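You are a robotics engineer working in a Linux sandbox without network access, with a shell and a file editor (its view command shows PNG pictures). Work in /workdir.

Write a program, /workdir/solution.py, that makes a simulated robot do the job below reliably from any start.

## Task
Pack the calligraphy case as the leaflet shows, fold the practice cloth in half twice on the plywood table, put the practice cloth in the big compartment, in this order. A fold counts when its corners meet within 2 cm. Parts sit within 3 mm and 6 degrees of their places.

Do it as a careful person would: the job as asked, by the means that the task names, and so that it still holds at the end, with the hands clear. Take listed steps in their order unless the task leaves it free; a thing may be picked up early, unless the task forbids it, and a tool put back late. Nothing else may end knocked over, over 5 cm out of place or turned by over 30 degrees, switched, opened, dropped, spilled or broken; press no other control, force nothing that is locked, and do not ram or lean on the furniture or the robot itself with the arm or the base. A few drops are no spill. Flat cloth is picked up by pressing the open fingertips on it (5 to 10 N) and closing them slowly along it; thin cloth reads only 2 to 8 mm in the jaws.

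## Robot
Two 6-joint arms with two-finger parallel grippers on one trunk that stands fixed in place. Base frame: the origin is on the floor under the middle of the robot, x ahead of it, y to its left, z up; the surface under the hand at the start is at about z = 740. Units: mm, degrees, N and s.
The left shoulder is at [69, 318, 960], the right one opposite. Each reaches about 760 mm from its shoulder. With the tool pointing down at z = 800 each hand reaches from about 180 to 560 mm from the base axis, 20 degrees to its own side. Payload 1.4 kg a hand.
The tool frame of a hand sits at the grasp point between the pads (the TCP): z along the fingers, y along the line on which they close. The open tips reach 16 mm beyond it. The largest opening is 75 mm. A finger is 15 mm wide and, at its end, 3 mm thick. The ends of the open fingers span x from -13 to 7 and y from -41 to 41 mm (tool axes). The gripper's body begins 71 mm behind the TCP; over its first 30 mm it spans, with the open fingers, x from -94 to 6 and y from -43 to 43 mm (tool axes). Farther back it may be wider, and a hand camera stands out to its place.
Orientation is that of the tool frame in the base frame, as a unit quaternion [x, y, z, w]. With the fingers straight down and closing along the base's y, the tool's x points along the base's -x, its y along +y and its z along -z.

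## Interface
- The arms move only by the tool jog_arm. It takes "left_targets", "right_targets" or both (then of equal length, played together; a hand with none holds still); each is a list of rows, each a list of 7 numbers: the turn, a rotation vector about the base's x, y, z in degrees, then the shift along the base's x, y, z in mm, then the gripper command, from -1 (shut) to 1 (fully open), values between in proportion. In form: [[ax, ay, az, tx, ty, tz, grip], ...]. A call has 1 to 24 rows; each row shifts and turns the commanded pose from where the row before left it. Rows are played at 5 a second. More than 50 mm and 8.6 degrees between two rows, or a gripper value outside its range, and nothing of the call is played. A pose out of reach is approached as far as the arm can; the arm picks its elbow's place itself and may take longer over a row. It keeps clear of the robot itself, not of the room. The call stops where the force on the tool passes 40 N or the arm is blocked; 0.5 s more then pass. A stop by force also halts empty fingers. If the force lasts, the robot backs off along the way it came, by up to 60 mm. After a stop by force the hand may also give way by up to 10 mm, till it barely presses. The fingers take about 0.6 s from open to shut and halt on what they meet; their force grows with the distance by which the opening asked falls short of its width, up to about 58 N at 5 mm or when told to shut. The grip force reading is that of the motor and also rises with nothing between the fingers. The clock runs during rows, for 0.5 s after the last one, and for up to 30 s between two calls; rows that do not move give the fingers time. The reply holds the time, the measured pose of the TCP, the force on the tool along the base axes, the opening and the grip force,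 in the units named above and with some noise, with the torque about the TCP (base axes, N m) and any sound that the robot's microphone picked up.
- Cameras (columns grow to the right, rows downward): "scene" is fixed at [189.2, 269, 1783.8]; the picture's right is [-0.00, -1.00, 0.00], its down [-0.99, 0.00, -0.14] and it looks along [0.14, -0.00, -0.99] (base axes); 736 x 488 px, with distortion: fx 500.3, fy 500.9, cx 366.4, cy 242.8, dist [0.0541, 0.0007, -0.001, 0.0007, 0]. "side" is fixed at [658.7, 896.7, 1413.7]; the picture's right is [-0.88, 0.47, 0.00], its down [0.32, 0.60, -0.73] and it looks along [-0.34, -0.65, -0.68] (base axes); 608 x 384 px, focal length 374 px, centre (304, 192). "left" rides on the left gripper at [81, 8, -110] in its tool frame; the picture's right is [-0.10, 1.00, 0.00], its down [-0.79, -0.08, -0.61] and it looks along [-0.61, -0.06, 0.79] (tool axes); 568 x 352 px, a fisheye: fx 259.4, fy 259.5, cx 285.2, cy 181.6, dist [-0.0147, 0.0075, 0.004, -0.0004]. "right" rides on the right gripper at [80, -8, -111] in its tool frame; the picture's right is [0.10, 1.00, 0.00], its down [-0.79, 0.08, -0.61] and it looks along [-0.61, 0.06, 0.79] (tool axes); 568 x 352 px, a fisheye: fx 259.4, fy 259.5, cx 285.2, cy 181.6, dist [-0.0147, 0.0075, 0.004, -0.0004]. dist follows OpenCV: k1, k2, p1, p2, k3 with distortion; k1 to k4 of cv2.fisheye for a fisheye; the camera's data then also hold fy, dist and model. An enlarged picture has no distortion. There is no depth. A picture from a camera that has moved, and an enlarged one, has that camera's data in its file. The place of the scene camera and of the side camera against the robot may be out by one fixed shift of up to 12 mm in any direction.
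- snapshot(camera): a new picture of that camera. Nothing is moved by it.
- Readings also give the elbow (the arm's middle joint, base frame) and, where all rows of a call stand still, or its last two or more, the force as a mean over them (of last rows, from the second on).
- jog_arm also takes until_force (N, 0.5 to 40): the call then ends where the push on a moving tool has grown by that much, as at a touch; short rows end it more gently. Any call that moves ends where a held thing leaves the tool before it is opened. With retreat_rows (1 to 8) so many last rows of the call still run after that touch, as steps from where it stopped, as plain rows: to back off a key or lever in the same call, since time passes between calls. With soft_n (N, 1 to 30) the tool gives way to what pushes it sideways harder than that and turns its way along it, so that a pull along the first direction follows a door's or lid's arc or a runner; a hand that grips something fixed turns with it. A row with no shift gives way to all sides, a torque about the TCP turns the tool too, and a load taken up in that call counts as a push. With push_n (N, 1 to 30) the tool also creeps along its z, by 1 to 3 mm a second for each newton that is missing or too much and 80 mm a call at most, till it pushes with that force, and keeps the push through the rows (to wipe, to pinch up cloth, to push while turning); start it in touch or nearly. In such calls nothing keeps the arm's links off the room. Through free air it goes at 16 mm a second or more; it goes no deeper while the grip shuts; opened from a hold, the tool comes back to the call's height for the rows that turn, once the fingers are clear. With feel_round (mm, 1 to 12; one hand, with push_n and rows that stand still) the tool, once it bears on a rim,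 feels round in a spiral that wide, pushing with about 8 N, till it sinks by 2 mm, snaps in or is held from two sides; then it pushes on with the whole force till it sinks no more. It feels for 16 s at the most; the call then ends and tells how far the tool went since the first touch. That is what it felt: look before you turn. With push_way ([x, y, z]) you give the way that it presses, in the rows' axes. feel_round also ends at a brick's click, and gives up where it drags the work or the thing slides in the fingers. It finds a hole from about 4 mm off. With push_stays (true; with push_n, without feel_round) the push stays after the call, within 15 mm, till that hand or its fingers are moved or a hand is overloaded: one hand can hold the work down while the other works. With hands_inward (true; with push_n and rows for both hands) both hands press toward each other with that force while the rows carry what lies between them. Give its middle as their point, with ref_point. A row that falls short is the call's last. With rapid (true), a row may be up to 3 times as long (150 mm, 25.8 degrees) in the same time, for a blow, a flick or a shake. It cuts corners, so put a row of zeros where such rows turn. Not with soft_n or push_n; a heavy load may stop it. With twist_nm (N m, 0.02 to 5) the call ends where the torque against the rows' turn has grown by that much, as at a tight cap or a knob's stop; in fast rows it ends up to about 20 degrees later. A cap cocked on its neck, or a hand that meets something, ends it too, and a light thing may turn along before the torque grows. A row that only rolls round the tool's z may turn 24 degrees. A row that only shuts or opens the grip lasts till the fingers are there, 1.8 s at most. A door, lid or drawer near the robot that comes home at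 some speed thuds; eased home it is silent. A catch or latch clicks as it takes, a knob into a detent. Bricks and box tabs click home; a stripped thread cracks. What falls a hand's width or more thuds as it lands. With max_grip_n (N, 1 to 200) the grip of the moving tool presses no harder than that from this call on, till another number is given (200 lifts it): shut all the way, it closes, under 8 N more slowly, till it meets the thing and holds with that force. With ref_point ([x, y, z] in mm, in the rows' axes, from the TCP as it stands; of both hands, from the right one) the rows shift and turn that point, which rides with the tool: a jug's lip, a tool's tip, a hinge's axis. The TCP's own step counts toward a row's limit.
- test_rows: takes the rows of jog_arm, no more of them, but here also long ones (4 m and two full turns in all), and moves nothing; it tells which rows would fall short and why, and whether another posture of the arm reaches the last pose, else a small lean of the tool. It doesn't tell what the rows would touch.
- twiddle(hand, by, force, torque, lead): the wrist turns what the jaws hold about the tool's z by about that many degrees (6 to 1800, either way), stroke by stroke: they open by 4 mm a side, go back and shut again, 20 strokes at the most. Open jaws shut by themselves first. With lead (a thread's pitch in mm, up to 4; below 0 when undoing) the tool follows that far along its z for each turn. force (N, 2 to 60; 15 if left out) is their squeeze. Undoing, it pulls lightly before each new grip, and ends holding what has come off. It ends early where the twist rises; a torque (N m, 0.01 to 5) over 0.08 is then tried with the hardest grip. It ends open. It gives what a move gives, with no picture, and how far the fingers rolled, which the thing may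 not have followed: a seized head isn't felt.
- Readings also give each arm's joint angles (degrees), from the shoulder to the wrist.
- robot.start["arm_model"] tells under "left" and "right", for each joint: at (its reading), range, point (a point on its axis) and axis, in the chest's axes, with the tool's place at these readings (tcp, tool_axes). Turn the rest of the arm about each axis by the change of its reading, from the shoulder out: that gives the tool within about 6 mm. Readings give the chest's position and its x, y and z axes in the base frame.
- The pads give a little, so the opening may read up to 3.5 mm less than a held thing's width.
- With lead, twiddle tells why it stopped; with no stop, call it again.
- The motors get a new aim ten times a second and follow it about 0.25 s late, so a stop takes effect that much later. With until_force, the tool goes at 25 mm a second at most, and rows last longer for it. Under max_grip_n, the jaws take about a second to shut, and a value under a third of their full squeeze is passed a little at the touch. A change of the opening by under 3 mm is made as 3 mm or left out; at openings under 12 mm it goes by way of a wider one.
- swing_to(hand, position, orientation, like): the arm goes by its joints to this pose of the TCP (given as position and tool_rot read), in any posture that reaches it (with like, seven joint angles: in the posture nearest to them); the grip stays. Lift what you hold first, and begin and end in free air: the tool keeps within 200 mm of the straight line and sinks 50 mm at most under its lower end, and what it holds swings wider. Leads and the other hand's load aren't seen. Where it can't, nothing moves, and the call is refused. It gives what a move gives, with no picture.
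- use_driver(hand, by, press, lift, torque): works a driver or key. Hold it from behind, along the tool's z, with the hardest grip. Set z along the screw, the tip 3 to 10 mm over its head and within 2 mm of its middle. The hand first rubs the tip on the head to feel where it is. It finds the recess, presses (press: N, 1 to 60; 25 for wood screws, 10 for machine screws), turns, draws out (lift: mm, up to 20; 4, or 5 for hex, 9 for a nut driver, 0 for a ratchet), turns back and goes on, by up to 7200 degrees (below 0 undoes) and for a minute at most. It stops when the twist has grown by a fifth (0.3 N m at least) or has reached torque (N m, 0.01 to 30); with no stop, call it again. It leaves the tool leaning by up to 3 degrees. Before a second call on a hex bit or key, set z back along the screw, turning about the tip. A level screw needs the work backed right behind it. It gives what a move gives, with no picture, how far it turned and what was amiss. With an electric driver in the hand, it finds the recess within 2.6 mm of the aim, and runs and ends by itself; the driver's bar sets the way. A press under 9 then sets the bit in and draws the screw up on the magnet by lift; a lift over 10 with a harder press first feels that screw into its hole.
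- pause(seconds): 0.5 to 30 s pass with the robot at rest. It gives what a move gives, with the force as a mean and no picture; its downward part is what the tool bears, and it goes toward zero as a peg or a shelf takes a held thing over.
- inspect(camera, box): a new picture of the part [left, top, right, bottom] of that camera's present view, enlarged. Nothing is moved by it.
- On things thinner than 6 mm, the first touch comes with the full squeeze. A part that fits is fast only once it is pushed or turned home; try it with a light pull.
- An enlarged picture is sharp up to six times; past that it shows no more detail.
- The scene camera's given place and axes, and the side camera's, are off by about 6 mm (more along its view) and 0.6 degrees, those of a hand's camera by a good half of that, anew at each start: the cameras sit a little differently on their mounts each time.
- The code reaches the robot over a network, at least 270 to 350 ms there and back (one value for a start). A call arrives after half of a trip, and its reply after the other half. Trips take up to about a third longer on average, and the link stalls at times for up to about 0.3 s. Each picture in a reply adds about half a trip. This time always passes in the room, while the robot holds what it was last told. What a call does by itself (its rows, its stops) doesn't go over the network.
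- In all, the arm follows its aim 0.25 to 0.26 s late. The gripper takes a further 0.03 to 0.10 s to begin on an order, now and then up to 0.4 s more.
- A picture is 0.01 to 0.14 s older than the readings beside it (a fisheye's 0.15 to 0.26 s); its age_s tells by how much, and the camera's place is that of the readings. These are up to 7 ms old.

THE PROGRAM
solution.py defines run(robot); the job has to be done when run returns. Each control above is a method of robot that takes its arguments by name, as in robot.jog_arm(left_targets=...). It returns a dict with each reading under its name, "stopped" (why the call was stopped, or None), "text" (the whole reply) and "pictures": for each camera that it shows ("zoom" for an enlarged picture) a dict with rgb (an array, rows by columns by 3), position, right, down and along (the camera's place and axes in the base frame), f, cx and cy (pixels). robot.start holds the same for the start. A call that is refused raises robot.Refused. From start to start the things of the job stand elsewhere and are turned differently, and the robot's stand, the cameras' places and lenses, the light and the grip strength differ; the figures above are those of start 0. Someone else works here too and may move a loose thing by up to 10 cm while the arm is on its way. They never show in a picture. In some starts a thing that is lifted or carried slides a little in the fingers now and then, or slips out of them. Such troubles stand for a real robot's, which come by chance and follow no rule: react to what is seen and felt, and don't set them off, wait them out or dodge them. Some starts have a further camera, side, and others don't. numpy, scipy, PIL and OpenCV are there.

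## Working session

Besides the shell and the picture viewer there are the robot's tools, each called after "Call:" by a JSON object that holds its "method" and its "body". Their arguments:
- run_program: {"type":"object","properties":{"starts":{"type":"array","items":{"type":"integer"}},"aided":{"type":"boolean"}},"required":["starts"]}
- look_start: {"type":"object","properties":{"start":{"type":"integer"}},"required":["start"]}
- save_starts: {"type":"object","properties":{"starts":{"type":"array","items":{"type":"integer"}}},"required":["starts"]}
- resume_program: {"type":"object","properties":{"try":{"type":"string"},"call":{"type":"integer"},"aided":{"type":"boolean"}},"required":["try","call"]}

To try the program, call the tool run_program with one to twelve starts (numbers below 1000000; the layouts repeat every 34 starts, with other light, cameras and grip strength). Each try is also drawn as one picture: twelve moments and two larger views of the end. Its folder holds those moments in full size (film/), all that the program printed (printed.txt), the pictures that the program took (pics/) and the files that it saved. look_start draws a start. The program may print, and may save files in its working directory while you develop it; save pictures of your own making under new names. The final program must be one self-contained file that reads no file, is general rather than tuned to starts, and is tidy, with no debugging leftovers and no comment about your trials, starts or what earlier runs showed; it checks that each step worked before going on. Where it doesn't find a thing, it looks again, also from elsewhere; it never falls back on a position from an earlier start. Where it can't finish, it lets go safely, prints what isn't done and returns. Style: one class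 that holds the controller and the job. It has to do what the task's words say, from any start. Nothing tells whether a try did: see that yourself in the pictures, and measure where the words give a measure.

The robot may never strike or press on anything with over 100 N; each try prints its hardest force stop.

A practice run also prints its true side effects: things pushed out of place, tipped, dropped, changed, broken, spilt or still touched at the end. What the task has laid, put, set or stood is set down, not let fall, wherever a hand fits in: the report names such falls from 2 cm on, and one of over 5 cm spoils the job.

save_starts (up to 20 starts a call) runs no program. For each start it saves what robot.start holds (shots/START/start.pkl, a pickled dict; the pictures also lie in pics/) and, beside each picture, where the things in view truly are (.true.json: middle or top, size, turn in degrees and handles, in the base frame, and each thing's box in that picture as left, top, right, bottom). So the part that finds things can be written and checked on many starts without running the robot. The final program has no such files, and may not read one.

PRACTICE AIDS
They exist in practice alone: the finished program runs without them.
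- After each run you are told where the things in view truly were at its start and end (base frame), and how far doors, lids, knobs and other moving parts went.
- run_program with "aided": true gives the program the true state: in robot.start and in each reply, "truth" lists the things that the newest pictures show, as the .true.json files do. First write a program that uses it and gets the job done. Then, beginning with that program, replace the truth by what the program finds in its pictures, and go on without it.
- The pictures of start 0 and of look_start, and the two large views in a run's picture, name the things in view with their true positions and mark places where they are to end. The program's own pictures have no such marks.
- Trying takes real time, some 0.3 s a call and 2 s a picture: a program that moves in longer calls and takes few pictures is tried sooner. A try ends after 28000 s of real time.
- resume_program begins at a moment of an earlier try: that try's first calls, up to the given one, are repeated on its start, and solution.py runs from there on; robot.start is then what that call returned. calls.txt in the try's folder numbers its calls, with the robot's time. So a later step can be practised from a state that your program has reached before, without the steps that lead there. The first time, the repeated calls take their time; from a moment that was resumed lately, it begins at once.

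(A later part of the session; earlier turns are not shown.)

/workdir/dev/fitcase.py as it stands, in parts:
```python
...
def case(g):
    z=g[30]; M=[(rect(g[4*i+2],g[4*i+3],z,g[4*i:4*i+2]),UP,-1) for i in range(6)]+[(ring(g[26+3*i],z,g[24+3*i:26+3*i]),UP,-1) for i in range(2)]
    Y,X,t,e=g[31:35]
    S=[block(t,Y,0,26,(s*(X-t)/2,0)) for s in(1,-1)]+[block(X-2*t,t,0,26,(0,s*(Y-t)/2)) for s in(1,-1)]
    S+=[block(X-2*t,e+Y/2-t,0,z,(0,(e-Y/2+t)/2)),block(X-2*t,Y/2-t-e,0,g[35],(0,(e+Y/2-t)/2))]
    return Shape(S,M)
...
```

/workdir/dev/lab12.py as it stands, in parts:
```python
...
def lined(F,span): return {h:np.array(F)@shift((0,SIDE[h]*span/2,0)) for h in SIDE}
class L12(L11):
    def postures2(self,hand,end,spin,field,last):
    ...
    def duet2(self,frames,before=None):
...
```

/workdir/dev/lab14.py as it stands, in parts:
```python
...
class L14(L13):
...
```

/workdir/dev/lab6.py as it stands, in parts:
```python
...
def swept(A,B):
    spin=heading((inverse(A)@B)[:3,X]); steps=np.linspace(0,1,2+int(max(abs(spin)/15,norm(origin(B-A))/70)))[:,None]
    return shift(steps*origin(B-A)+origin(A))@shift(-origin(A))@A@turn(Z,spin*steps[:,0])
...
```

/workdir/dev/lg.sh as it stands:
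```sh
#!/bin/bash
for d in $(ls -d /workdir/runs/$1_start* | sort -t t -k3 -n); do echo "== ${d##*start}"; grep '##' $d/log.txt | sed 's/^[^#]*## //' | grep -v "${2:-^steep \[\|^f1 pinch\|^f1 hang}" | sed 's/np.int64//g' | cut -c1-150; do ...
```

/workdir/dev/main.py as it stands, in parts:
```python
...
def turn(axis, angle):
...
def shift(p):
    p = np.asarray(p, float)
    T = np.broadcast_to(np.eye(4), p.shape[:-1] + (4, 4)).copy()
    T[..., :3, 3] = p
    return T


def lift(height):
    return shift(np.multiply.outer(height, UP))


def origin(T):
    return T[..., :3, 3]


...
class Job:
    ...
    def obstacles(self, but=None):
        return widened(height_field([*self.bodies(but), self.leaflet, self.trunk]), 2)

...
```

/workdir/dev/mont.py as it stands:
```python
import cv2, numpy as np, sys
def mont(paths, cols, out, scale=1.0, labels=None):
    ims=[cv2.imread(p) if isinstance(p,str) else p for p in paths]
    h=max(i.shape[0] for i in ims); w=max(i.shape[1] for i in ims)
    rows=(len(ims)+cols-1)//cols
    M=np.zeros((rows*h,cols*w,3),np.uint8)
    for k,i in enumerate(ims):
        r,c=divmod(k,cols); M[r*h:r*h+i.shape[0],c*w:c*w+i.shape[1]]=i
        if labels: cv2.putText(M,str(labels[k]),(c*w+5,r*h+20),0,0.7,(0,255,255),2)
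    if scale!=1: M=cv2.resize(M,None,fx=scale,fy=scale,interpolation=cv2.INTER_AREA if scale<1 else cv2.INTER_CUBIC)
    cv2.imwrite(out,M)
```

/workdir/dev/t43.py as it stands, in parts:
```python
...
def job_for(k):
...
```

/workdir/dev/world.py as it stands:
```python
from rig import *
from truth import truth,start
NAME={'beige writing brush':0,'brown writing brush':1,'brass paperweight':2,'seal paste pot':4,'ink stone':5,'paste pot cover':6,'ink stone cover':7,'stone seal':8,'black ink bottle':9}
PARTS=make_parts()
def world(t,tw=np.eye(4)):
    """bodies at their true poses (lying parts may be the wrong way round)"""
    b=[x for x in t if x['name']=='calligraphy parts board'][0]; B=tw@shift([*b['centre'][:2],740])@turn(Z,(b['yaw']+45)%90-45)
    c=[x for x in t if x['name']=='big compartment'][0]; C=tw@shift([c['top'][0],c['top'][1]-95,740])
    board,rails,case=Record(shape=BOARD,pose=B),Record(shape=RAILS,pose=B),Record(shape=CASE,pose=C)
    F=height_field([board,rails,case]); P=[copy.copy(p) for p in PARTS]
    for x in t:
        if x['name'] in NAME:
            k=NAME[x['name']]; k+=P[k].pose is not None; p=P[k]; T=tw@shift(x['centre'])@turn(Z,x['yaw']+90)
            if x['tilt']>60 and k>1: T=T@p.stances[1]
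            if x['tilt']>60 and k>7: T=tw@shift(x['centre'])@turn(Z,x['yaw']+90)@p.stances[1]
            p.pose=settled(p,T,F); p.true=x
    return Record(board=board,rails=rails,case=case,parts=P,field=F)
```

Call:
{"method": "run_program", "body": {"starts": [3,37,71,105,139,173,207,241], "aided": true}}

```text
start 3: the program ran to its end; ended at 357 s after 184 calls; force stops 0; side effects: none; picture: runs/036_start3/film.png
truly, at the start (base frame, mm): beige writing brush middle [413.0, 528.0, 764.0], turned -90.0 degrees; brass paperweight middle [498.0, 610.0, 749.0], turned -85.0 degrees; brown writing brush middle [413.0, 488.0, 764.0], turned -90.0 degrees; brass paperweight middle [529.0, 567.0, 758.0], turned -81.0 degrees; ink stone middle [238.0, 375.0, 758.0], turned -5.0 degrees; black ink bottle middle [486.0, 443.0, 782.0], turned -90.0 degrees; stone seal middle [558.0, 520.0, 777.0], turned 13.0 degrees; seal paste pot middle [512.0, 383.0, 760.0], turned 121.0 degrees; ink stone cover middle [408.0, 405.0, 757.0], turned -90.0 degrees; paste pot cover middle [548.0, 467.0, 763.0], turned -90.0 degrees; practice cloth middle [414.0, 170.0, 741.0], its own corners [[240.0, 314.0, 741.0], [237.0, 40.0, 741.0], [580.0, 32.0, 741.0], [583.0, 305.0, 741.0]], 100% lying open; plywood table top [598.0, 155.0, 740.0], turned 90.0 degrees; big compartment top [398.0, -95.0, 744.0], turned -90.0 degrees; calligraphy case middle [398.0, -190.0, 753.0], turned -90.0 degrees; calligraphy parts board middle [413.0, 475.0, 750.0], turned -90.0 degrees
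truly, at the end (base frame, mm): beige writing brush middle [413.0, 528.0, 764.0], turned -90.0 degrees; brass paperweight middle [498.0, 610.0, 749.0], turned -85.0 degrees; brown writing brush middle [413.0, 488.0, 764.0], turned -90.0 degrees; brass paperweight middle [529.0, 567.0, 758.0], turned -81.0 degrees; ink stone middle [238.0, 375.0, 758.0], turned -5.0 degrees; black ink bottle middle [486.0, 443.0, 782.0], turned -90.0 degrees; stone seal middle [558.0, 520.0, 777.0], turned 13.0 degrees; seal paste pot middle [512.0, 383.0, 760.0], turned 121.0 degrees; ink stone cover middle [408.0, 405.0, 757.0], turned -90.0 degrees; paste pot cover middle [548.0, 467.0, 763.0], turned -90.0 degrees; practice cloth middle [417.0, -105.0, 754.0], its own corners [[465.0, -32.0, 752.0], [477.0, -32.0, 745.0], [484.0, -24.0, 747.0], [482.0, -35.0, 748.0]], 25% lying open; plywood table top [598.0, 155.0, 740.0], turned 90.0 degrees; big compartment top [398.0, -95.0, 744.0], turned -90.0 degrees; letter rail middle [371.0, -602.0, 759.0], turned -90.0 degrees; blue letter tile middle [438.0, -539.0, 780.0], turned -90.0 degrees; orange letter tile middle [438.0, -581.0, 780.0], turned -90.0 degrees

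start 37: the program ran to its end; ended at 293 s after 164 calls; force stops 0; side effects: none; picture: runs/036_start37/film.png
truly, at the start (base frame, mm): beige writing brush middle [413.0, 528.0, 764.0], turned -90.0 degrees; brass paperweight middle [498.0, 610.0, 749.0], turned -85.0 degrees; brown writing brush middle [413.0, 488.0, 764.0], turned -90.0 degrees; brass paperweight middle [529.0, 567.0, 758.0], turned -81.0 degrees; ink stone middle [238.0, 375.0, 758.0], turned -5.0 degrees; black ink bottle middle [486.0, 443.0, 782.0], turned -90.0 degrees; stone seal middle [558.0, 520.0, 777.0], turned 13.0 degrees; seal paste pot middle [512.0, 383.0, 760.0], turned 121.0 degrees; ink stone cover middle [408.0, 405.0, 757.0], turned -90.0 degrees; paste pot cover middle [548.0, 467.0, 763.0], turned -90.0 degrees; practice cloth middle [414.0, 170.0, 741.0], its own corners [[240.0, 314.0, 741.0], [237.0, 40.0, 741.0], [580.0, 32.0, 741.0], [583.0, 305.0, 741.0]], 100% lying open; plywood table top [598.0, 155.0, 740.0], turned 90.0 degrees; big compartment top [398.0, -95.0, 744.0], turned -90.0 degrees; calligraphy parts board middle [413.0, 475.0, 750.0], turned -90.0 degrees; calligraphy case middle [398.0, -190.0, 753.0], turned -90.0 degrees
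truly, at the end (base frame, mm): beige writing brush middle [413.0, 528.0, 764.0], turned -90.0 degrees; brass paperweight middle [498.0, 610.0, 749.0], turned -85.0 degrees; brown writing brush middle [413.0, 488.0, 764.0], turned -90.0 degrees; brass paperweight middle [529.0, 567.0, 758.0], turned -81.0 degrees; ink stone middle [238.0, 375.0, 758.0], turned -5.0 degrees; black ink bottle middle [486.0, 443.0, 782.0], turned -90.0 degrees; stone seal middle [558.0, 520.0, 777.0], turned 13.0 degrees; seal paste pot middle [512.0, 383.0, 760.0], turned 121.0 degrees; ink stone cover middle [408.0, 405.0, 757.0], turned -90.0 degrees; paste pot cover middle [548.0, 467.0, 763.0], turned -90.0 degrees; practice cloth middle [449.0, 170.0, 758.0], its own corners [[450.0, 282.0, 741.0], [468.0, 228.0, 741.0], [467.0, 262.0, 741.0], [482.0, 249.0, 742.0]], 24% lying open; plywood table top [598.0, 155.0, 740.0], turned 90.0 degrees; big compartment top [398.0, -95.0, 744.0], turned -90.0 degrees; letter rail middle [371.0, -602.0, 759.0], turned -90.0 degrees; blue letter tile middle [438.0, -539.0, 780.0], turned -90.0 degrees; orange letter tile middle [438.0, -581.0, 780.0], turned -90.0 degrees

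start 71: the program ran to its end; ended at 267 s after 148 calls; force stops 0; side effects: none; picture: runs/036_start71/film.png
truly, at the start (base frame, mm): beige writing brush middle [413.0, 528.0, 764.0], turned -90.0 degrees; brass paperweight middle [498.0, 610.0, 749.0], turned -85.0 degrees; brown writing brush middle [413.0, 488.0, 764.0], turned -90.0 degrees; brass paperweight middle [529.0, 567.0, 758.0], turned -81.0 degrees; ink stone middle [238.0, 375.0, 758.0], turned -5.0 degrees; black ink bottle middle [486.0, 443.0, 782.0], turned -90.0 degrees; stone seal middle [558.0, 520.0, 777.0], turned 13.0 degrees; seal paste pot middle [512.0, 383.0, 760.0], turned 121.0 degrees; ink stone cover middle [408.0, 405.0, 757.0], turned -90.0 degrees; paste pot cover middle [548.0, 467.0, 763.0], turned -90.0 degrees; practice cloth middle [414.0, 169.0, 741.0], its own corners [[240.0, 314.0, 741.0], [237.0, 40.0, 741.0], [580.0, 32.0, 741.0], [583.0, 305.0, 741.0]], 100% lying open; plywood table top [598.0, 155.0, 740.0], turned 90.0 degrees; big compartment top [398.0, -95.0, 744.0], turned -90.0 degrees; calligraphy parts board middle [413.0, 475.0, 750.0], turned -90.0 degrees; calligraphy case middle [398.0, -190.0, 753.0], turned -90.0 degrees
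truly, at the end (base frame, mm): beige writing brush middle [413.0, 528.0, 764.0], turned -90.0 degrees; brass paperweight middle [498.0, 610.0, 749.0], turned -85.0 degrees; brown writing brush middle [413.0, 488.0, 764.0], turned -90.0 degrees; brass paperweight middle [529.0, 567.0, 758.0], turned -81.0 degrees; ink stone middle [238.0, 375.0, 758.0], turned -5.0 degrees; black ink bottle middle [486.0, 443.0, 782.0], turned -90.0 degrees; stone seal middle [558.0, 520.0, 777.0], turned 13.0 degrees; seal paste pot middle [512.0, 383.0, 760.0], turned 121.0 degrees; ink stone cover middle [408.0, 405.0, 757.0], turned -90.0 degrees; paste pot cover middle [548.0, 467.0, 763.0], turned -90.0 degrees; practice cloth middle [383.0, 82.0, 742.0], its own corners [[518.0, 175.0, 741.0], [246.0, 156.0, 743.0], [246.0, 155.0, 741.0], [516.0, 162.0, 741.0]], 54% lying open; plywood table top [598.0, 155.0, 740.0], turned 90.0 degrees; big compartment top [398.0, -95.0, 744.0], turned -90.0 degrees; letter rail middle [371.0, -602.0, 759.0], turned -90.0 degrees; blue letter tile middle [438.0, -539.0, 780.0], turned -90.0 degrees; orange letter tile middle [438.0, -581.0, 780.0], turned -90.0 degrees

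start 105: the program ran to its end; ended at 134 s after 80 calls; force stops 0; side effects: cal cloth is still touched; picture: runs/036_start105/film.png
truly, at the start (base frame, mm): beige writing brush middle [413.0, 528.0, 764.0], turned -90.0 degrees; brass paperweight middle [498.0, 610.0, 749.0], turned -85.0 degrees; brown writing brush middle [413.0, 488.0, 764.0], turned -90.0 degrees; brass paperweight middle [529.0, 567.0, 758.0], turned -81.0 degrees; ink stone middle [238.0, 375.0, 758.0], turned -5.0 degrees; black ink bottle middle [486.0, 443.0, 782.0], turned -90.0 degrees; stone seal middle [558.0, 520.0, 777.0], turned 13.0 degrees; seal paste pot middle [512.0, 383.0, 760.0], turned 121.0 degrees; ink stone cover middle [408.0, 405.0, 757.0], turned -90.0 degrees; paste pot cover middle [548.0, 467.0, 763.0], turned -90.0 degrees; practice cloth middle [414.0, 169.0, 741.0], its own corners [[240.0, 314.0, 741.0], [237.0, 40.0, 741.0], [580.0, 32.0, 741.0], [583.0, 305.0, 741.0]], 100% lying open; plywood table top [598.0, 155.0, 740.0], turned 90.0 degrees; big compartment top [398.0, -95.0, 744.0], turned -90.0 degrees; calligraphy parts board middle [413.0, 475.0, 750.0], turned -90.0 degrees; calligraphy case middle [398.0, -190.0, 753.0], turned -90.0 degrees
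truly, at the end (base frame, mm): beige writing brush middle [413.0, 528.0, 764.0], turned -90.0 degrees; brass paperweight middle [498.0, 610.0, 749.0], turned -85.0 degrees; brown writing brush middle [413.0, 488.0, 764.0], turned -90.0 degrees; brass paperweight middle [529.0, 567.0, 758.0], turned -81.0 degrees; ink stone middle [238.0, 375.0, 758.0], turned -5.0 degrees; black ink bottle middle [486.0, 443.0, 782.0], turned -90.0 degrees; stone seal middle [558.0, 520.0, 777.0], turned 13.0 degrees; seal paste pot middle [512.0, 383.0, 760.0], turned 121.0 degrees; ink stone cover middle [408.0, 405.0, 757.0], turned -90.0 degrees; paste pot cover middle [548.0, 467.0, 763.0], turned -90.0 degrees; practice cloth middle [377.0, 157.0, 742.0], its own corners [[505.0, 263.0, 741.0], [235.0, 221.0, 743.0], [235.0, 218.0, 741.0], [507.0, 245.0, 741.0]], 53% lying open; plywood table top [598.0, 155.0, 740.0], turned 90.0 degrees; big compartment top [398.0, -95.0, 744.0], turned -90.0 degrees; calligraphy leaflet middle [735.0, 166.0, 873.0], turned -84.0 degrees; calligraphy parts board middle [413.0, 475.0, 750.0], turned -90.0 degrees; calligraphy case middle [398.0, -190.0, 753.0], turned -90.0 degrees
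FAILED Refused('row 1 steps farther than a row can; nothing moved')

start 139: the program ran to its end; ended at 138 s after 77 calls; force stops 0; side effects: cal cloth is still touched; picture: runs/036_start139/film.png
truly, at the start (base frame, mm): beige writing brush middle [413.0, 528.0, 764.0], turned -90.0 degrees; brass paperweight middle [498.0, 610.0, 749.0], turned -85.0 degrees; brown writing brush middle [413.0, 488.0, 764.0], turned -90.0 degrees; brass paperweight middle [529.0, 567.0, 758.0], turned -81.0 degrees; ink stone middle [238.0, 375.0, 758.0], turned -5.0 degrees; black ink bottle middle [486.0, 443.0, 782.0], turned -90.0 degrees; stone seal middle [558.0, 520.0, 777.0], turned 13.0 degrees; seal paste pot middle [512.0, 383.0, 760.0], turned 121.0 degrees; ink stone cover middle [408.0, 405.0, 757.0], turned -90.0 degrees; paste pot cover middle [548.0, 467.0, 763.0], turned -90.0 degrees; practice cloth middle [414.0, 169.0, 741.0], its own corners [[240.0, 314.0, 741.0], [237.0, 40.0, 741.0], [580.0, 32.0, 741.0], [583.0, 305.0, 741.0]], 100% lying open; plywood table top [598.0, 155.0, 740.0], turned 90.0 degrees; big compartment top [398.0, -95.0, 744.0], turned -90.0 degrees; calligraphy parts board middle [413.0, 475.0, 750.0], turned -90.0 degrees; calligraphy case middle [398.0, -190.0, 753.0], turned -90.0 degrees
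truly, at the end (base frame, mm): beige writing brush middle [413.0, 528.0, 764.0], turned -90.0 degrees; brass paperweight middle [498.0, 610.0, 749.0], turned -85.0 degrees; brown writing brush middle [413.0, 488.0, 764.0], turned -90.0 degrees; brass paperweight middle [529.0, 567.0, 758.0], turned -81.0 degrees; ink stone middle [238.0, 375.0, 758.0], turned -5.0 degrees; black ink bottle middle [486.0, 443.0, 782.0], turned -90.0 degrees; stone seal middle [558.0, 520.0, 777.0], turned 13.0 degrees; seal paste pot middle [512.0, 383.0, 760.0], turned 121.0 degrees; ink stone cover middle [408.0, 405.0, 757.0], turned -90.0 degrees; paste pot cover middle [548.0, 467.0, 763.0], turned -90.0 degrees; practice cloth middle [386.0, 138.0, 742.0], its own corners [[524.0, 225.0, 742.0], [250.0, 211.0, 743.0], [248.0, 215.0, 741.0], [522.0, 218.0, 741.0]], 53% lying open; plywood table top [598.0, 155.0, 740.0], turned 90.0 degrees; big compartment top [398.0, -95.0, 744.0], turned -90.0 degrees; calligraphy leaflet middle [735.0, 166.0, 873.0], turned -84.0 degrees; calligraphy parts board middle [413.0, 475.0, 750.0], turned -90.0 degrees; calligraphy case middle [398.0, -190.0, 753.0], turned -90.0 degrees
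FAILED RuntimeError("a pose is out of the left arm's reach")

start 173: the program ran to its end; ended at 139 s after 81 calls; force stops 0; side effects: cal cloth is still touched; picture: runs/036_start173/film.png
truly, at the start (base frame, mm): beige writing brush middle [413.0, 528.0, 764.0], turned -90.0 degrees; brass paperweight middle [498.0, 610.0, 749.0], turned -85.0 degrees; brown writing brush middle [413.0, 488.0, 764.0], turned -90.0 degrees; brass paperweight middle [529.0, 567.0, 758.0], turned -81.0 degrees; ink stone middle [238.0, 375.0, 758.0], turned -5.0 degrees; black ink bottle middle [486.0, 443.0, 782.0], turned -90.0 degrees; stone seal middle [558.0, 520.0, 777.0], turned 13.0 degrees; seal paste pot middle [512.0, 383.0, 760.0], turned 121.0 degrees; ink stone cover middle [408.0, 405.0, 757.0], turned -90.0 degrees; paste pot cover middle [548.0, 467.0, 763.0], turned -90.0 degrees; practice cloth middle [414.0, 169.0, 741.0], its own corners [[240.0, 314.0, 741.0], [237.0, 40.0, 741.0], [580.0, 32.0, 741.0], [583.0, 305.0, 741.0]], 100% lying open; plywood table top [598.0, 155.0, 740.0], turned 90.0 degrees; big compartment top [398.0, -95.0, 744.0], turned -90.0 degrees; calligraphy case middle [398.0, -190.0, 753.0], turned -90.0 degrees; calligraphy parts board middle [413.0, 475.0, 750.0], turned -90.0 degrees
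truly, at the end (base frame, mm): beige writing brush middle [413.0, 528.0, 764.0], turned -90.0 degrees; brass paperweight middle [498.0, 610.0, 749.0], turned -85.0 degrees; brown writing brush middle [413.0, 488.0, 764.0], turned -90.0 degrees; brass paperweight middle [529.0, 567.0, 758.0], turned -81.0 degrees; ink stone middle [238.0, 375.0, 758.0], turned -5.0 degrees; black ink bottle middle [486.0, 443.0, 782.0], turned -90.0 degrees; stone seal middle [558.0, 520.0, 777.0], turned 13.0 degrees; seal paste pot middle [512.0, 383.0, 760.0], turned 121.0 degrees; ink stone cover middle [408.0, 405.0, 757.0], turned -90.0 degrees; paste pot cover middle [548.0, 467.0, 763.0], turned -90.0 degrees; practice cloth middle [376.0, 148.0, 742.0], its own corners [[512.0, 241.0, 741.0], [239.0, 224.0, 743.0], [241.0, 224.0, 741.0], [512.0, 213.0, 741.0]], 51% lying open; plywood table top [598.0, 155.0, 740.0], turned 90.0 degrees; big compartment top [398.0, -95.0, 744.0], turned -90.0 degrees; calligraphy leaflet middle [735.0, 166.0, 873.0], turned -84.0 degrees; calligraphy parts board middle [413.0, 475.0, 750.0], turned -90.0 degrees; calligraphy case middle [398.0, -190.0, 753.0], turned -90.0 degrees
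FAILED Refused('row 1 steps farther than a row can; nothing moved')

start 207: the program ran to its end; ended at 274 s after 150 calls; force stops 0; side effects: none; picture: runs/036_start207/film.png
truly, at the start (base frame, mm): beige writing brush middle [413.0, 528.0, 764.0], turned -90.0 degrees; brass paperweight middle [498.0, 610.0, 749.0], turned -85.0 degrees; brown writing brush middle [413.0, 488.0, 764.0], turned -90.0 degrees; brass paperweight middle [529.0, 567.0, 758.0], turned -81.0 degrees; ink stone middle [238.0, 375.0, 758.0], turned -5.0 degrees; black ink bottle middle [486.0, 443.0, 782.0], turned -90.0 degrees; stone seal middle [558.0, 520.0, 777.0], turned 13.0 degrees; seal paste pot middle [512.0, 383.0, 760.0], turned 121.0 degrees; ink stone cover middle [408.0, 405.0, 757.0], turned -90.0 degrees; paste pot cover middle [548.0, 467.0, 763.0], turned -90.0 degrees; practice cloth middle [414.0, 169.0, 741.0], its own corners [[240.0, 314.0, 741.0], [237.0, 40.0, 741.0], [580.0, 32.0, 741.0], [583.0, 305.0, 741.0]], 100% lying open; plywood table top [598.0, 155.0, 740.0], turned 90.0 degrees; big compartment top [398.0, -95.0, 744.0], turned -90.0 degrees; calligraphy parts board middle [413.0, 475.0, 750.0], turned -90.0 degrees; calligraphy case middle [398.0, -190.0, 753.0], turned -90.0 degrees
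truly, at the end (base frame, mm): beige writing brush middle [413.0, 528.0, 764.0], turned -90.0 degrees; brass paperweight middle [498.0, 610.0, 749.0], turned -85.0 degrees; brown writing brush middle [413.0, 488.0, 764.0], turned -90.0 degrees; brass paperweight middle [529.0, 567.0, 758.0], turned -81.0 degrees; ink stone middle [238.0, 375.0, 758.0], turned -5.0 degrees; black ink bottle middle [486.0, 443.0, 782.0], turned -90.0 degrees; stone seal middle [558.0, 520.0, 777.0], turned 13.0 degrees; seal paste pot middle [512.0, 383.0, 760.0], turned 121.0 degrees; ink stone cover middle [408.0, 405.0, 757.0], turned -90.0 degrees; paste pot cover middle [548.0, 467.0, 763.0], turned -90.0 degrees; practice cloth middle [377.0, 74.0, 744.0], its own corners [[514.0, 180.0, 741.0], [245.0, 142.0, 741.0], [224.0, 109.0, 741.0], [484.0, 165.0, 741.0]], 52% lying open; plywood table top [598.0, 155.0, 740.0], turned 90.0 degrees; big compartment top [398.0, -95.0, 744.0], turned -90.0 degrees; letter rail middle [371.0, -602.0, 759.0], turned -90.0 degrees; blue letter tile middle [438.0, -539.0, 780.0], turned -90.0 degrees; orange letter tile middle [438.0, -581.0, 780.0], turned -90.0 degrees

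start 241: the program ran to its end; ended at 286 s after 158 calls; force stops 1, the hardest at 40 N; side effects: none; picture: runs/036_start241/film.png
truly, at the start (base frame, mm): beige writing brush middle [413.0, 528.0, 764.0], turned -90.0 degrees; brass paperweight middle [498.0, 610.0, 749.0], turned -85.0 degrees; brown writing brush middle [413.0, 488.0, 764.0], turned -90.0 degrees; brass paperweight middle [529.0, 567.0, 758.0], turned -81.0 degrees; ink stone middle [238.0, 375.0, 758.0], turned -5.0 degrees; black ink bottle middle [486.0, 443.0, 782.0], turned -90.0 degrees; stone seal middle [558.0, 520.0, 777.0], turned 13.0 degrees; seal paste pot middle [512.0, 383.0, 760.0], turned 121.0 degrees; ink stone cover middle [408.0, 405.0, 757.0], turned -90.0 degrees; paste pot cover middle [548.0, 467.0, 763.0], turned -90.0 degrees; practice cloth middle [414.0, 169.0, 741.0], its own corners [[240.0, 314.0, 741.0], [237.0, 40.0, 741.0], [580.0, 32.0, 741.0], [583.0, 305.0, 741.0]], 100% lying open; plywood table top [598.0, 155.0, 740.0], turned 90.0 degrees; big compartment top [398.0, -95.0, 744.0], turned -90.0 degrees; calligraphy parts board middle [413.0, 475.0, 750.0], turned -90.0 degrees; calligraphy case middle [398.0, -190.0, 753.0], turned -90.0 degrees
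truly, at the end (base frame, mm): beige writing brush middle [413.0, 528.0, 764.0], turned -90.0 degrees; brass paperweight middle [498.0, 610.0, 749.0], turned -85.0 degrees; brown writing brush middle [413.0, 488.0, 764.0], turned -90.0 degrees; brass paperweight middle [529.0, 567.0, 758.0], turned -81.0 degrees; ink stone middle [238.0, 375.0, 758.0], turned -5.0 degrees; black ink bottle middle [486.0, 443.0, 782.0], turned -90.0 degrees; stone seal middle [558.0, 520.0, 777.0], turned 13.0 degrees; seal paste pot middle [512.0, 383.0, 760.0], turned 121.0 degrees; ink stone cover middle [408.0, 405.0, 757.0], turned -90.0 degrees; paste pot cover middle [548.0, 467.0, 763.0], turned -90.0 degrees; practice cloth middle [393.0, 95.0, 742.0], its own corners [[529.0, 205.0, 741.0], [263.0, 172.0, 741.0], [240.0, 130.0, 741.0], [505.0, 185.0, 741.0]], 55% lying open; plywood table top [598.0, 155.0, 740.0], turned 90.0 degrees; big compartment top [398.0, -95.0, 744.0], turned -90.0 degrees; letter rail middle [371.0, -602.0, 759.0], turned -90.0 degrees; blue letter tile middle [438.0, -539.0, 780.0], turned -90.0 degrees; orange letter tile middle [438.0, -581.0, 780.0], turned -90.0 degrees
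```

```bash
cd /workdir; dev/lg.sh 036 zzz
```

```text
== 3
f1 seen [0,0] gaps [2.3, 2.3] x R,L [-3,0] hang [151,148,159,152] [[7,2],[15,2]] [90,90]
low [[31,21],[-3,-2]] roll [40,10] z [12,7]
f1 loose [[31,21],[-3,-2]]
stroke [45,7] cmd [52,16] gone [45,8] z [4,3] moved [52,4,4,48] then [52,4,4,47] [[27,26],[-3,-1]]
stroke [45,6] cmd [52,15] gone [44,6] z [4,3] moved [53,7,7,47] then [53,6,6,47] [[21,29],[-3,-1]]
stroke [45,6] cmd [53,17] gone [45,7] z [4,4] moved [40,10,12,31] then [33,9,11,24] [[13,22],[-1,0]]
f2 inner 7 out 2 edges -0.5 9 163.0 gaps L,R [1.8, 2.3] x R,L [-8.2  8.1] span 148 [90,90] [-35,0,15,0]
hang [121,127,123,123] [[38,-28],[-8,-33],[-18,-33]]
low8 [[4,-26],[-3,-20],[-1,-35]] roll [23,43] z [12,12]
f2 FREE [[3,-25],[-2,-20],[0,-35]] spread 35
c gaps [2.9, 1.8] size [140. 160.] hang [101,125,126,118] [[7,9],[7,19],[-1,11]]
low [[-17,3],[3,11],[-5,3]] roll [34,19] z [14,17]
c FREE [[-17,3],[2,11],[-5,3]] spread 21
== 37
f1 seen [-1,0] gaps [2.2, 2.2] x R,L [-2,-3] hang [151,148,160,152] [[10,4],[21,3]] [90,90]
low [[8,3],[-3,1]] roll [40,10] z [15,7]
f1 loose [[8,3],[-3,1]]
stroke [23,6] cmd [36,15] gone [22,6] z [1,4] moved [24,3,3,24] then [20,11,11,20] [[8,3],[-3,1]]
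stroke [23,6] cmd [42,22] gone [32,28] z [4,11] moved [34,-4,-4,34] then [34,-4,-4,34] [[8,3],[-3,1]]
stroke [23,6] cmd [42,23] gone [38,19] z [0,4] moved [41,14,14,41] then [39,27,27,38] [[7,5],[-3,1]]
f2 inner 6 out 2 edges -8.0 6 162.0 gaps L,R [5.0, 0.0] x R,L [-1.6 -2.4] span 152 [-90,90] [25,0,25,0]
hang [101,99,106,113] [[-1,13],[-2,13],[-5,5]]
low8 [[-32,31],[-15,12],[-13,-23]] roll [38,43] z [13,9]
f2 FREE [[-32,33],[-15,13],[-14,-21]] spread 57
== 71
f1 seen [1,1] gaps [2.3, 2.3] x R,L [-1,-3] hang [152,150,161,152] [[4,3],[29,2]] [90,90]
low [[14,2],[24,1]] roll [40,5] z [12,6]
f1 loose [[14,2],[19,0]]
stroke [33,42] cmd [45,49] gone [33,41] z [2,4] moved [29,38,18,28] then [28,38,19,28] [[14,1],[1,-2]]
stroke [34,13] cmd [45,22] gone [32,14] z [2,4] moved [31,11,12,31] then [32,11,12,32] [[14,2],[1,0]]
stroke [33,13] cmd [42,21] gone [31,14] z [2,4] moved [33,10,10,32] then [27,10,11,26] [[14,3],[2,0]]
f2 inner 7 out 2 edges -2.5 5 166.0 gaps L,R [0.0, 0.0] x R,L [-0.7  1.1] span 156 [90,90] [-25,0,25,0]
hang [145,143,145,145] [[2,13],[-270,-9],[-270,-7]]
low8 [[2,13],[-270,-9],[-270,-7]] roll [23,43] z [10,7]
f2 FREE [[2,13],[-270,-8],[-270,-7]] spread 273
== 105
f1 seen [0,0] gaps [2.1, 2.4] x R,L [0,-1] hang [154,147,159,152] [[4,1],[2,0]] [90,90]
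low [[16,2],[3,0]] roll [40,10] z [13,5]
f1 loose [[18,2],[3,0]]
== 139
f1 seen [-1,0] gaps [2.3, 2.3] x R,L [0,0] hang [153,148,160,153] [[8,1],[22,2]] [90,90]
low [[7,3],[-4,0]] roll [40,10] z [13,6]
f1 loose [[8,3],[-4,0]]
== 173
f1 seen [0,1] gaps [2.1, 2.4] x R,L [-2,1] hang [152,148,157,152] [[3,4],[12,2]] [90,90]
low [[28,2],[2,-3]] roll [40,10] z [8,5]
f1 loose [[28,1],[1,-2]]
== 207
f1 seen [-4,1] gaps [2.2, 2.2] x R,L [-1,-1] hang [151,157,120,153] [[4,33],[5,32]] [90,90]
low [[11,33],[56,31]] roll [35,5] z [11,7]
f1 loose [[10,32],[56,31]]
stroke [27,45] cmd [31,51] gone [27,44] z [3,5] moved [18,47,47,23] then [18,47,47,23] [[14,31],[56,26]]
stroke [34,45] cmd [37,51] gone [33,45] z [3,5] moved [30,45,29,30] then [30,30,17,29] [[13,31],[42,23]]
stroke [33,45] cmd [37,51] gone [33,45] z [3,4] moved [28,42,20,29] then [28,15,-3,26] [[12,33],[24,24]]
f2 inner 6 out 2 edges 4.0 3 159.0 gaps L,R [0.0, 0.0] x R,L [-18.7  -4.4] span 152 [-90,90] [25,0,25,0]
hang [143,143,143,143] [[30,18],[-257,-54],[-237,-27]]
low8 [[29,17],[-259,-54],[-239,-26]] roll [38,43] z [10,5]
f2 FREE [[30,15],[-261,-52],[-239,-20]] spread 299
== 241
f1 seen [-10,0] gaps [2.2, 2.2] x R,L [0,1] hang [152,169,139,153] [[10,26],[11,26]] [90,90]
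low [[21,23],[37,25]] roll [40,10] z [10,9]
f1 loose [[21,24],[40,24]]
stroke [45,45] cmd [51,52] gone [43,45] z [5,3] moved [37,46,46,37] then [37,45,46,37] [[21,23],[39,25]]
stroke [45,45] cmd [73,53] gone [46,46] z [2,2] moved [33,48,31,22] then [19,28,26,16] [[18,25],[37,25]]
stroke [40,45] cmd [65,61] gone [40,45] z [2,1] moved [5,35,2,1] then [1,-1,0,0] [[17,25],[39,29]]
f2 inner 7 out 2 edges 4.5 4 178.0 gaps L,R [0.0, 0.0] x R,L [-2.3 -1. ] span 168 [-90,90] [25,0,20,0]
hang [142,142,142,142] [[24,20],[-264,-59],[-241,-16]]
low8 [[24,20],[-264,-59],[-241,-16]] roll [38,43] z [10,5]
f2 FREE [[24,20],[-265,-57],[-242,-15]] spread 299
```

```bash
cd /workdir/dev; cat t72.py; echo ----; cat t70.py; echo ----; cat t43.py | head -30; echo
```

```text
from lab13 import *
import glob
for st in (3,37,71,105,139,173,207,241):
    d=f'/workdir/runs/035_start{st}'; ck=glob.glob(d+'/ck_*_f1.pkl')[0]
    R=Replay(d); j=L13.__new__(L13); j.robot=R; restore(j,ck); j.park=lambda *a:0
    ks=[k for k,c in enumerate(R.c) if c[0]=='inspect']; R.k=ks[2]
    c=j.find_cloth(origin(j.case.pose)+(16,359,0)); C=apply(j.tw,[x for x in R.start['truth'] if x['name']=='practice cloth'][0]['own_corners'])
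    print(st,c_((c.corners.reshape(4,3)-C[[1,0,2,3]])[:,:2]),c.size.round())
    if st==241: cv2.imwrite('/workdir/view/t.png',j.view.picture['rgb'][:,:,::-1])
----
from lab12 import *
from t43 import job_for
j=job_for(3); j.__class__=L12
for k in (3,):
  for cy in (-290,-190,-90):
    j.case.pose=shift((398,cy,740))@shift(-origin(j.case.pose))@j.case.pose; j.board.pose=j.rails.pose=None
    for p in j.parts: p.pose=None
    for y in (300,):
      for x in (320,350,380,410,440):
        row=[]
        for yaw in (0,20,-20):
          E=shift((x,cy+y,741+8))@turn(Z,yaw)@turn(Y,-48); f=lined([E],150); best=None
          for sp in zip(*grid((90,-90),(90,-90))):
            p=j.duet2(f,Record(spins=sp,last=[(-20*np.sign(sp[0]),0),(20*np.sign(sp[1]),0)]))
            if best is None or p.cost<best.cost: best=p
          row.append(f'{best.cost:.0f}{c_(best.spins)}{c_(best.angles[0])}' if np.isfinite(best.cost) else '-')
        print(cy,y,x,' '.join(row))
----
from world import *
import pickle
def job_for(k):
    t=truth(k); W=world(t)
    class R: start=start(k)
    j=Job(R); j.case,j.board,j.rails=W.case,W.board,W.rails; j.leaflet.pose=None
    L=[x for x in t if 'leaflet' in x['name']]
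    j.obstacles=lambda but=None: widened(height_field([*j.bodies(but),j.trunk]),2)
    for p in j.parts:
        p.pose=j.seats(p)[0]; p.packed=True
    j.C=np.array([x for x in t if x['name']=='practice cloth'][0]['own_corners'])*[1,1,0]+[0,0,741]
    return j
def ang(p,frames):
    return {h[0]:[int(angle_between(T[:3,2],-UP)) for T in p.paths[h]] for h in SIDE} if np.isfinite(p.cost) else ''
if __name__=='__main__':
  seen=set()
  for k in range(34):
    j=job_for(k); cx,cy=origin(j.case.pose)[:2].round()
    if (cx,cy) in seen: continue
    seen.add((cx,cy)); C0=shift(j.C.mean(0))@turn(Z,-1.4); out=[]
    x0=max(cx-175,215)
    for th,side in((-90,1),(-90,-1),(-75,1),(-75,-1)):
        # side=+1: flaps toward frame +x = -y (toward the case)
        ext=(274*abs(np.cos(np.radians(th)))+171*abs(np.sin(np.radians(th))))/2; ex=(274*abs(np.sin(np.radians(th)))+171*abs(np.cos(np.radians(th))))/2
        H=shift((x0+ex,cy+188+24+ext,741))@turn(Z,th); E=H@shift((-side*85,0,0))
        p=j.duet(draping(C0,E,171,side),274-28)
        F=H@turn(Z,90); q=j.duet([F],171-32)
        out.append(f'{p.cost:.0f}/{q.cost:.0f}')
    print(k,(int(cx),int(cy)),*out,flush=True)
```

```bash
cd /workdir/dev; cat > t73.py <<'E'
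from lab14 import *
from t43 import job_for
seen=set()
for k in range(34):
    j=job_for(k); j.__class__=L14; cx,cy=origin(j.case.pose)[:2].round()
    if (cx,cy) in seen: continue
    seen.add((cx,cy)); C0=shift(j.C.mean(0))@turn(Z,-1.4); out=[]
    j.move=lambda *a,**k:0
    for th in (20,35,50):
        sn,cs=np.sin(np.radians(th)),np.cos(np.radians(th)); ex,ey=85*cs+137*sn,85*sn+137*cs
        H=shift((max(cx-185,200)+ex,cy+188+8+ey,741))@turn(Z,th); span=204; a=151
        j.E=E=H@shift((-45,0,0)); j.d,j.a,j.spn=-1,a,span; j.rgrip=np.eye(4); j.rroll=90
        j.plan=p=j.duet2(lined([C0,lift(25)@C0,lift(a/2)@C0,*swept(lift(a+36)@C0,E@shift((a+10,0,a+22)))@turn(Y,-20)],span))
        r='-'
        if np.isfinite(p.cost):
            try:
                pts=[(-10,a+8,40),(5,a-20,40),(a/2,a/2,40),(a-22,24,40),(a-5,8,40),(a+20,5,40)]
                q=j.way(pts); A=40-np.array(q.angles)[:,[1,3]]; r=f'{p.cost:.0f} {c_(A[1])}{c_(A[-1])}'
            except RuntimeError: r=f'{p.cost:.0f} x'
        F=H@turn(Z,-90); f=lined([F],150); fl=j.obstacles()
        L=j.postures2('left',f['left'][0],-90,fl,None); R=[j.postures2('right',f['right'][0],s,fl,None) for s in(90,-90)]
        L2=j.postures2('left',f['left'][0],90,fl,None)
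        ok=[int(L.angles[:,0].max(initial=-99)),int(-L2.angles[:,0].min(initial=99))]
        out.append(f'{r} out{ok} R{[int(np.abs(x.angles[:,0]).min(initial=99)) for x in R]}'.replace(' ','').ljust(44))
    print(str(k).rjust(2),int(cx),int(cy),*out,flush=True)
E
time python t73.py
```

```text
 0 398 -140 9[40,40][5,30]out[-99,25]R[99,99]            15[40,40][5,30]out[-99,25]R[15,99]           21[40,45][10,25]out[-20,35]R[10,99]         
 1 398 -290 6xout[-99,20]R[0,99]                         8xout[-5,30]R[0,99]                          9xout[25,35]R[0,99]                         
 2 398 -190 7[40,40][5,30]out[-99,25]R[0,99]             9[40,40][10,45]out[-99,30]R[0,99]            15[40,40][10,30]out[-5,35]R[0,99]           
 5 448 -140 19[40,40][25,45]out[-99,15]R[20,99]          27[40,45][25,30]out[-99,15]R[20,99]          37[40,55][20,25]out[-35,25]R[15,99]         
 6 348 -190 7xout[-99,30]R[5,99]                         9[40,40][10,20]out[-99,30]R[0,99]            12[40,40][10,30]out[0,35]R[0,99]            
 7 348 -90 12[40,40][-5,20]out[-99,25]R[99,99]          20[40,45][5,45]out[-99,25]R[99,99]           29[40,55][10,20]out[-99,35]R[20,99]         
 9 348 -290 6xout[-99,25]R[5,99]                         7[40,40][10,20]out[-5,30]R[0,99]             9xout[25,35]R[0,99]                         
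10 448 -190 10[40,40][30,40]out[-99,15]R[5,99]           17[40,40][25,30]out[-99,20]R[10,99]          21[40,45][20,25]out[-10,25]R[10,99]         
11 348 -240 6xout[-99,25]R[5,99]                         8[40,40][10,20]out[-20,30]R[0,99]            10[40,40][10,30]out[15,35]R[0,99]           
16 498 -190 19[40,40][40,40]out[-99,5]R[15,99]           29[40,45][40,30]out[-99,5]R[15,99]           37[40,55][40,25]out[-15,10]R[15,99]         
21 398 -240 6[40,40][5,30]out[-99,25]R[0,99]             8[40,40][10,45]out[-20,30]R[0,99]            10[40,40][10,30]out[10,35]R[0,99]           
22 348 -140 8xout[-99,30]R[99,99]                        11[40,40][5,45]out[-99,30]R[10,99]           18[40,45][10,20]out[-20,35]R[10,99]         
29 398 -90 19[40,40][5,30]out[-99,25]R[99,99]           28[40,45][0,30]out[-99,25]R[25,99]           40[40,55][10,20]out[-99,30]R[20,99]         
32 448 -240 7[40,40][25,40]out[-99,15]R[0,99]            10[40,40][25,30]out[-99,20]R[0,99]           15[40,40][15,25]out[5,30]R[0,99]            
real	0m59.666s
user	0m54.516s
sys	0m4.354s
```

```bash
cd /workdir; ls runs/036_start207 | head -50; cat dev/m.py; cat dev/lab3.py | head -60
```

```text
calls.pkl
calls.txt
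ck_113_f1.pkl
ck_150_f2.pkl
film
film.png
log.txt
pics
printed.txt
solution.py
x00_f1open_left.png
x01_f1open_right.png
x02_f1shut_left.png
x03_f1shut_right.png
x04_f1down_left.png
x05_f1down_right.png
x06_f1.png
x07_f2open_left.png
x08_f2open_right.png
x09_f2up_left.png
x10_f2up_right.png
x11_f2hang_left.png
x12_f2hang_right.png
x13_f2down_left.png
x14_f2down_right.png
x15_f2.png
import sys,glob,os; sys.path.insert(0,'/workdir/dev')
from mont import mont
fs=[f for a in sys.argv[3:] for f in sorted(glob.glob(a))]
mont(fs,int(sys.argv[1]),'/workdir/view/a.png',float(sys.argv[2]),[os.path.basename(f)[:-4] for f in fs])
from lab import *
class Lab3(Lab):
    pinch=Job.pinch; postures=Job.postures
    def c(s,tag):
        s.robot.snapshot(camera='scene'); c=s.true('practice cloth')
        if c: C=s.corners(); log('CLOTH',tag,C.round().astype(int).tolist(),c.get('lies_open'),c['top_z'],'gaps',[a.gap for a in s.arms.values()],'tips',[apply(s.tool(h),16*UP).round().tolist() for h in SIDE]); return C
    def rub(s,hands,gap,force):
        t=STATE.t; Job.rub(s,hands,gap,force); s.c('shut'); log('rub dt',round(STATE.t-t,1))
        for h in hands: s.shot(s.stage+'shut_'+h,cam=h)
    def carry2(s,plan,tag):
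        n=len(plan.paths['left']); P=plan.paths; log('PLAN',tag,round(plan.cost),{h:[(int(heading(-T[:3,0])),int(angle_between(T[:3,2],-UP))) for T in P[h][::3]] for h in SIDE})
        s.c('up')
        s.move({h:P[h][2:3] for h in SIDE},14); s.c('half')
        for h in SIDE: s.shot(tag+'half_'+h,cam=h)
        s.move({h:P[h][3:n-4] for h in SIDE},14); s.robot.pause(seconds=1); s.c('hang'); s.shot(tag+'hang',origin(s.tool('left')+s.tool('right'))/2-70*UP,600,'side')
        s.move({h:P[h][n-4:] for h in SIDE},10); s.c('down')
        s.let_go(SIDE); s.c('free')
    def see(s,tag,near,yaw=0):
        c=s.find_cloth(near,yaw); log('SEEN',tag,'frame',origin(c.frame).round(),round(heading(c.frame[:3,0]),1),'size',c.size.round(),'area',round(c.area/343/274,3),c.corners[...,:2].round().reshape(4,2).tolist())
        s.shot(tag,origin(c.frame),480); C=s.corners()
        if tag=='f1': log('RESULT f1',[apply(inverse(c.frame),C[b])[:2].round()-apply(inverse(c.frame),C[a])[:2].round() for a,b in((0,3),(1,2))])
        elif tag!='flat': log('RESULT',tag,'spread',round(norm(C[:,None]-C).max()),(C-C.mean(0))[:,:2].round().tolist())
        return c
    def setup(s):
        Lab.setup(s)
        from world import world
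        for p,q in zip(s.parts,world(s.robot.start['truth'],s.tw).parts): p.pose=q.pose
```

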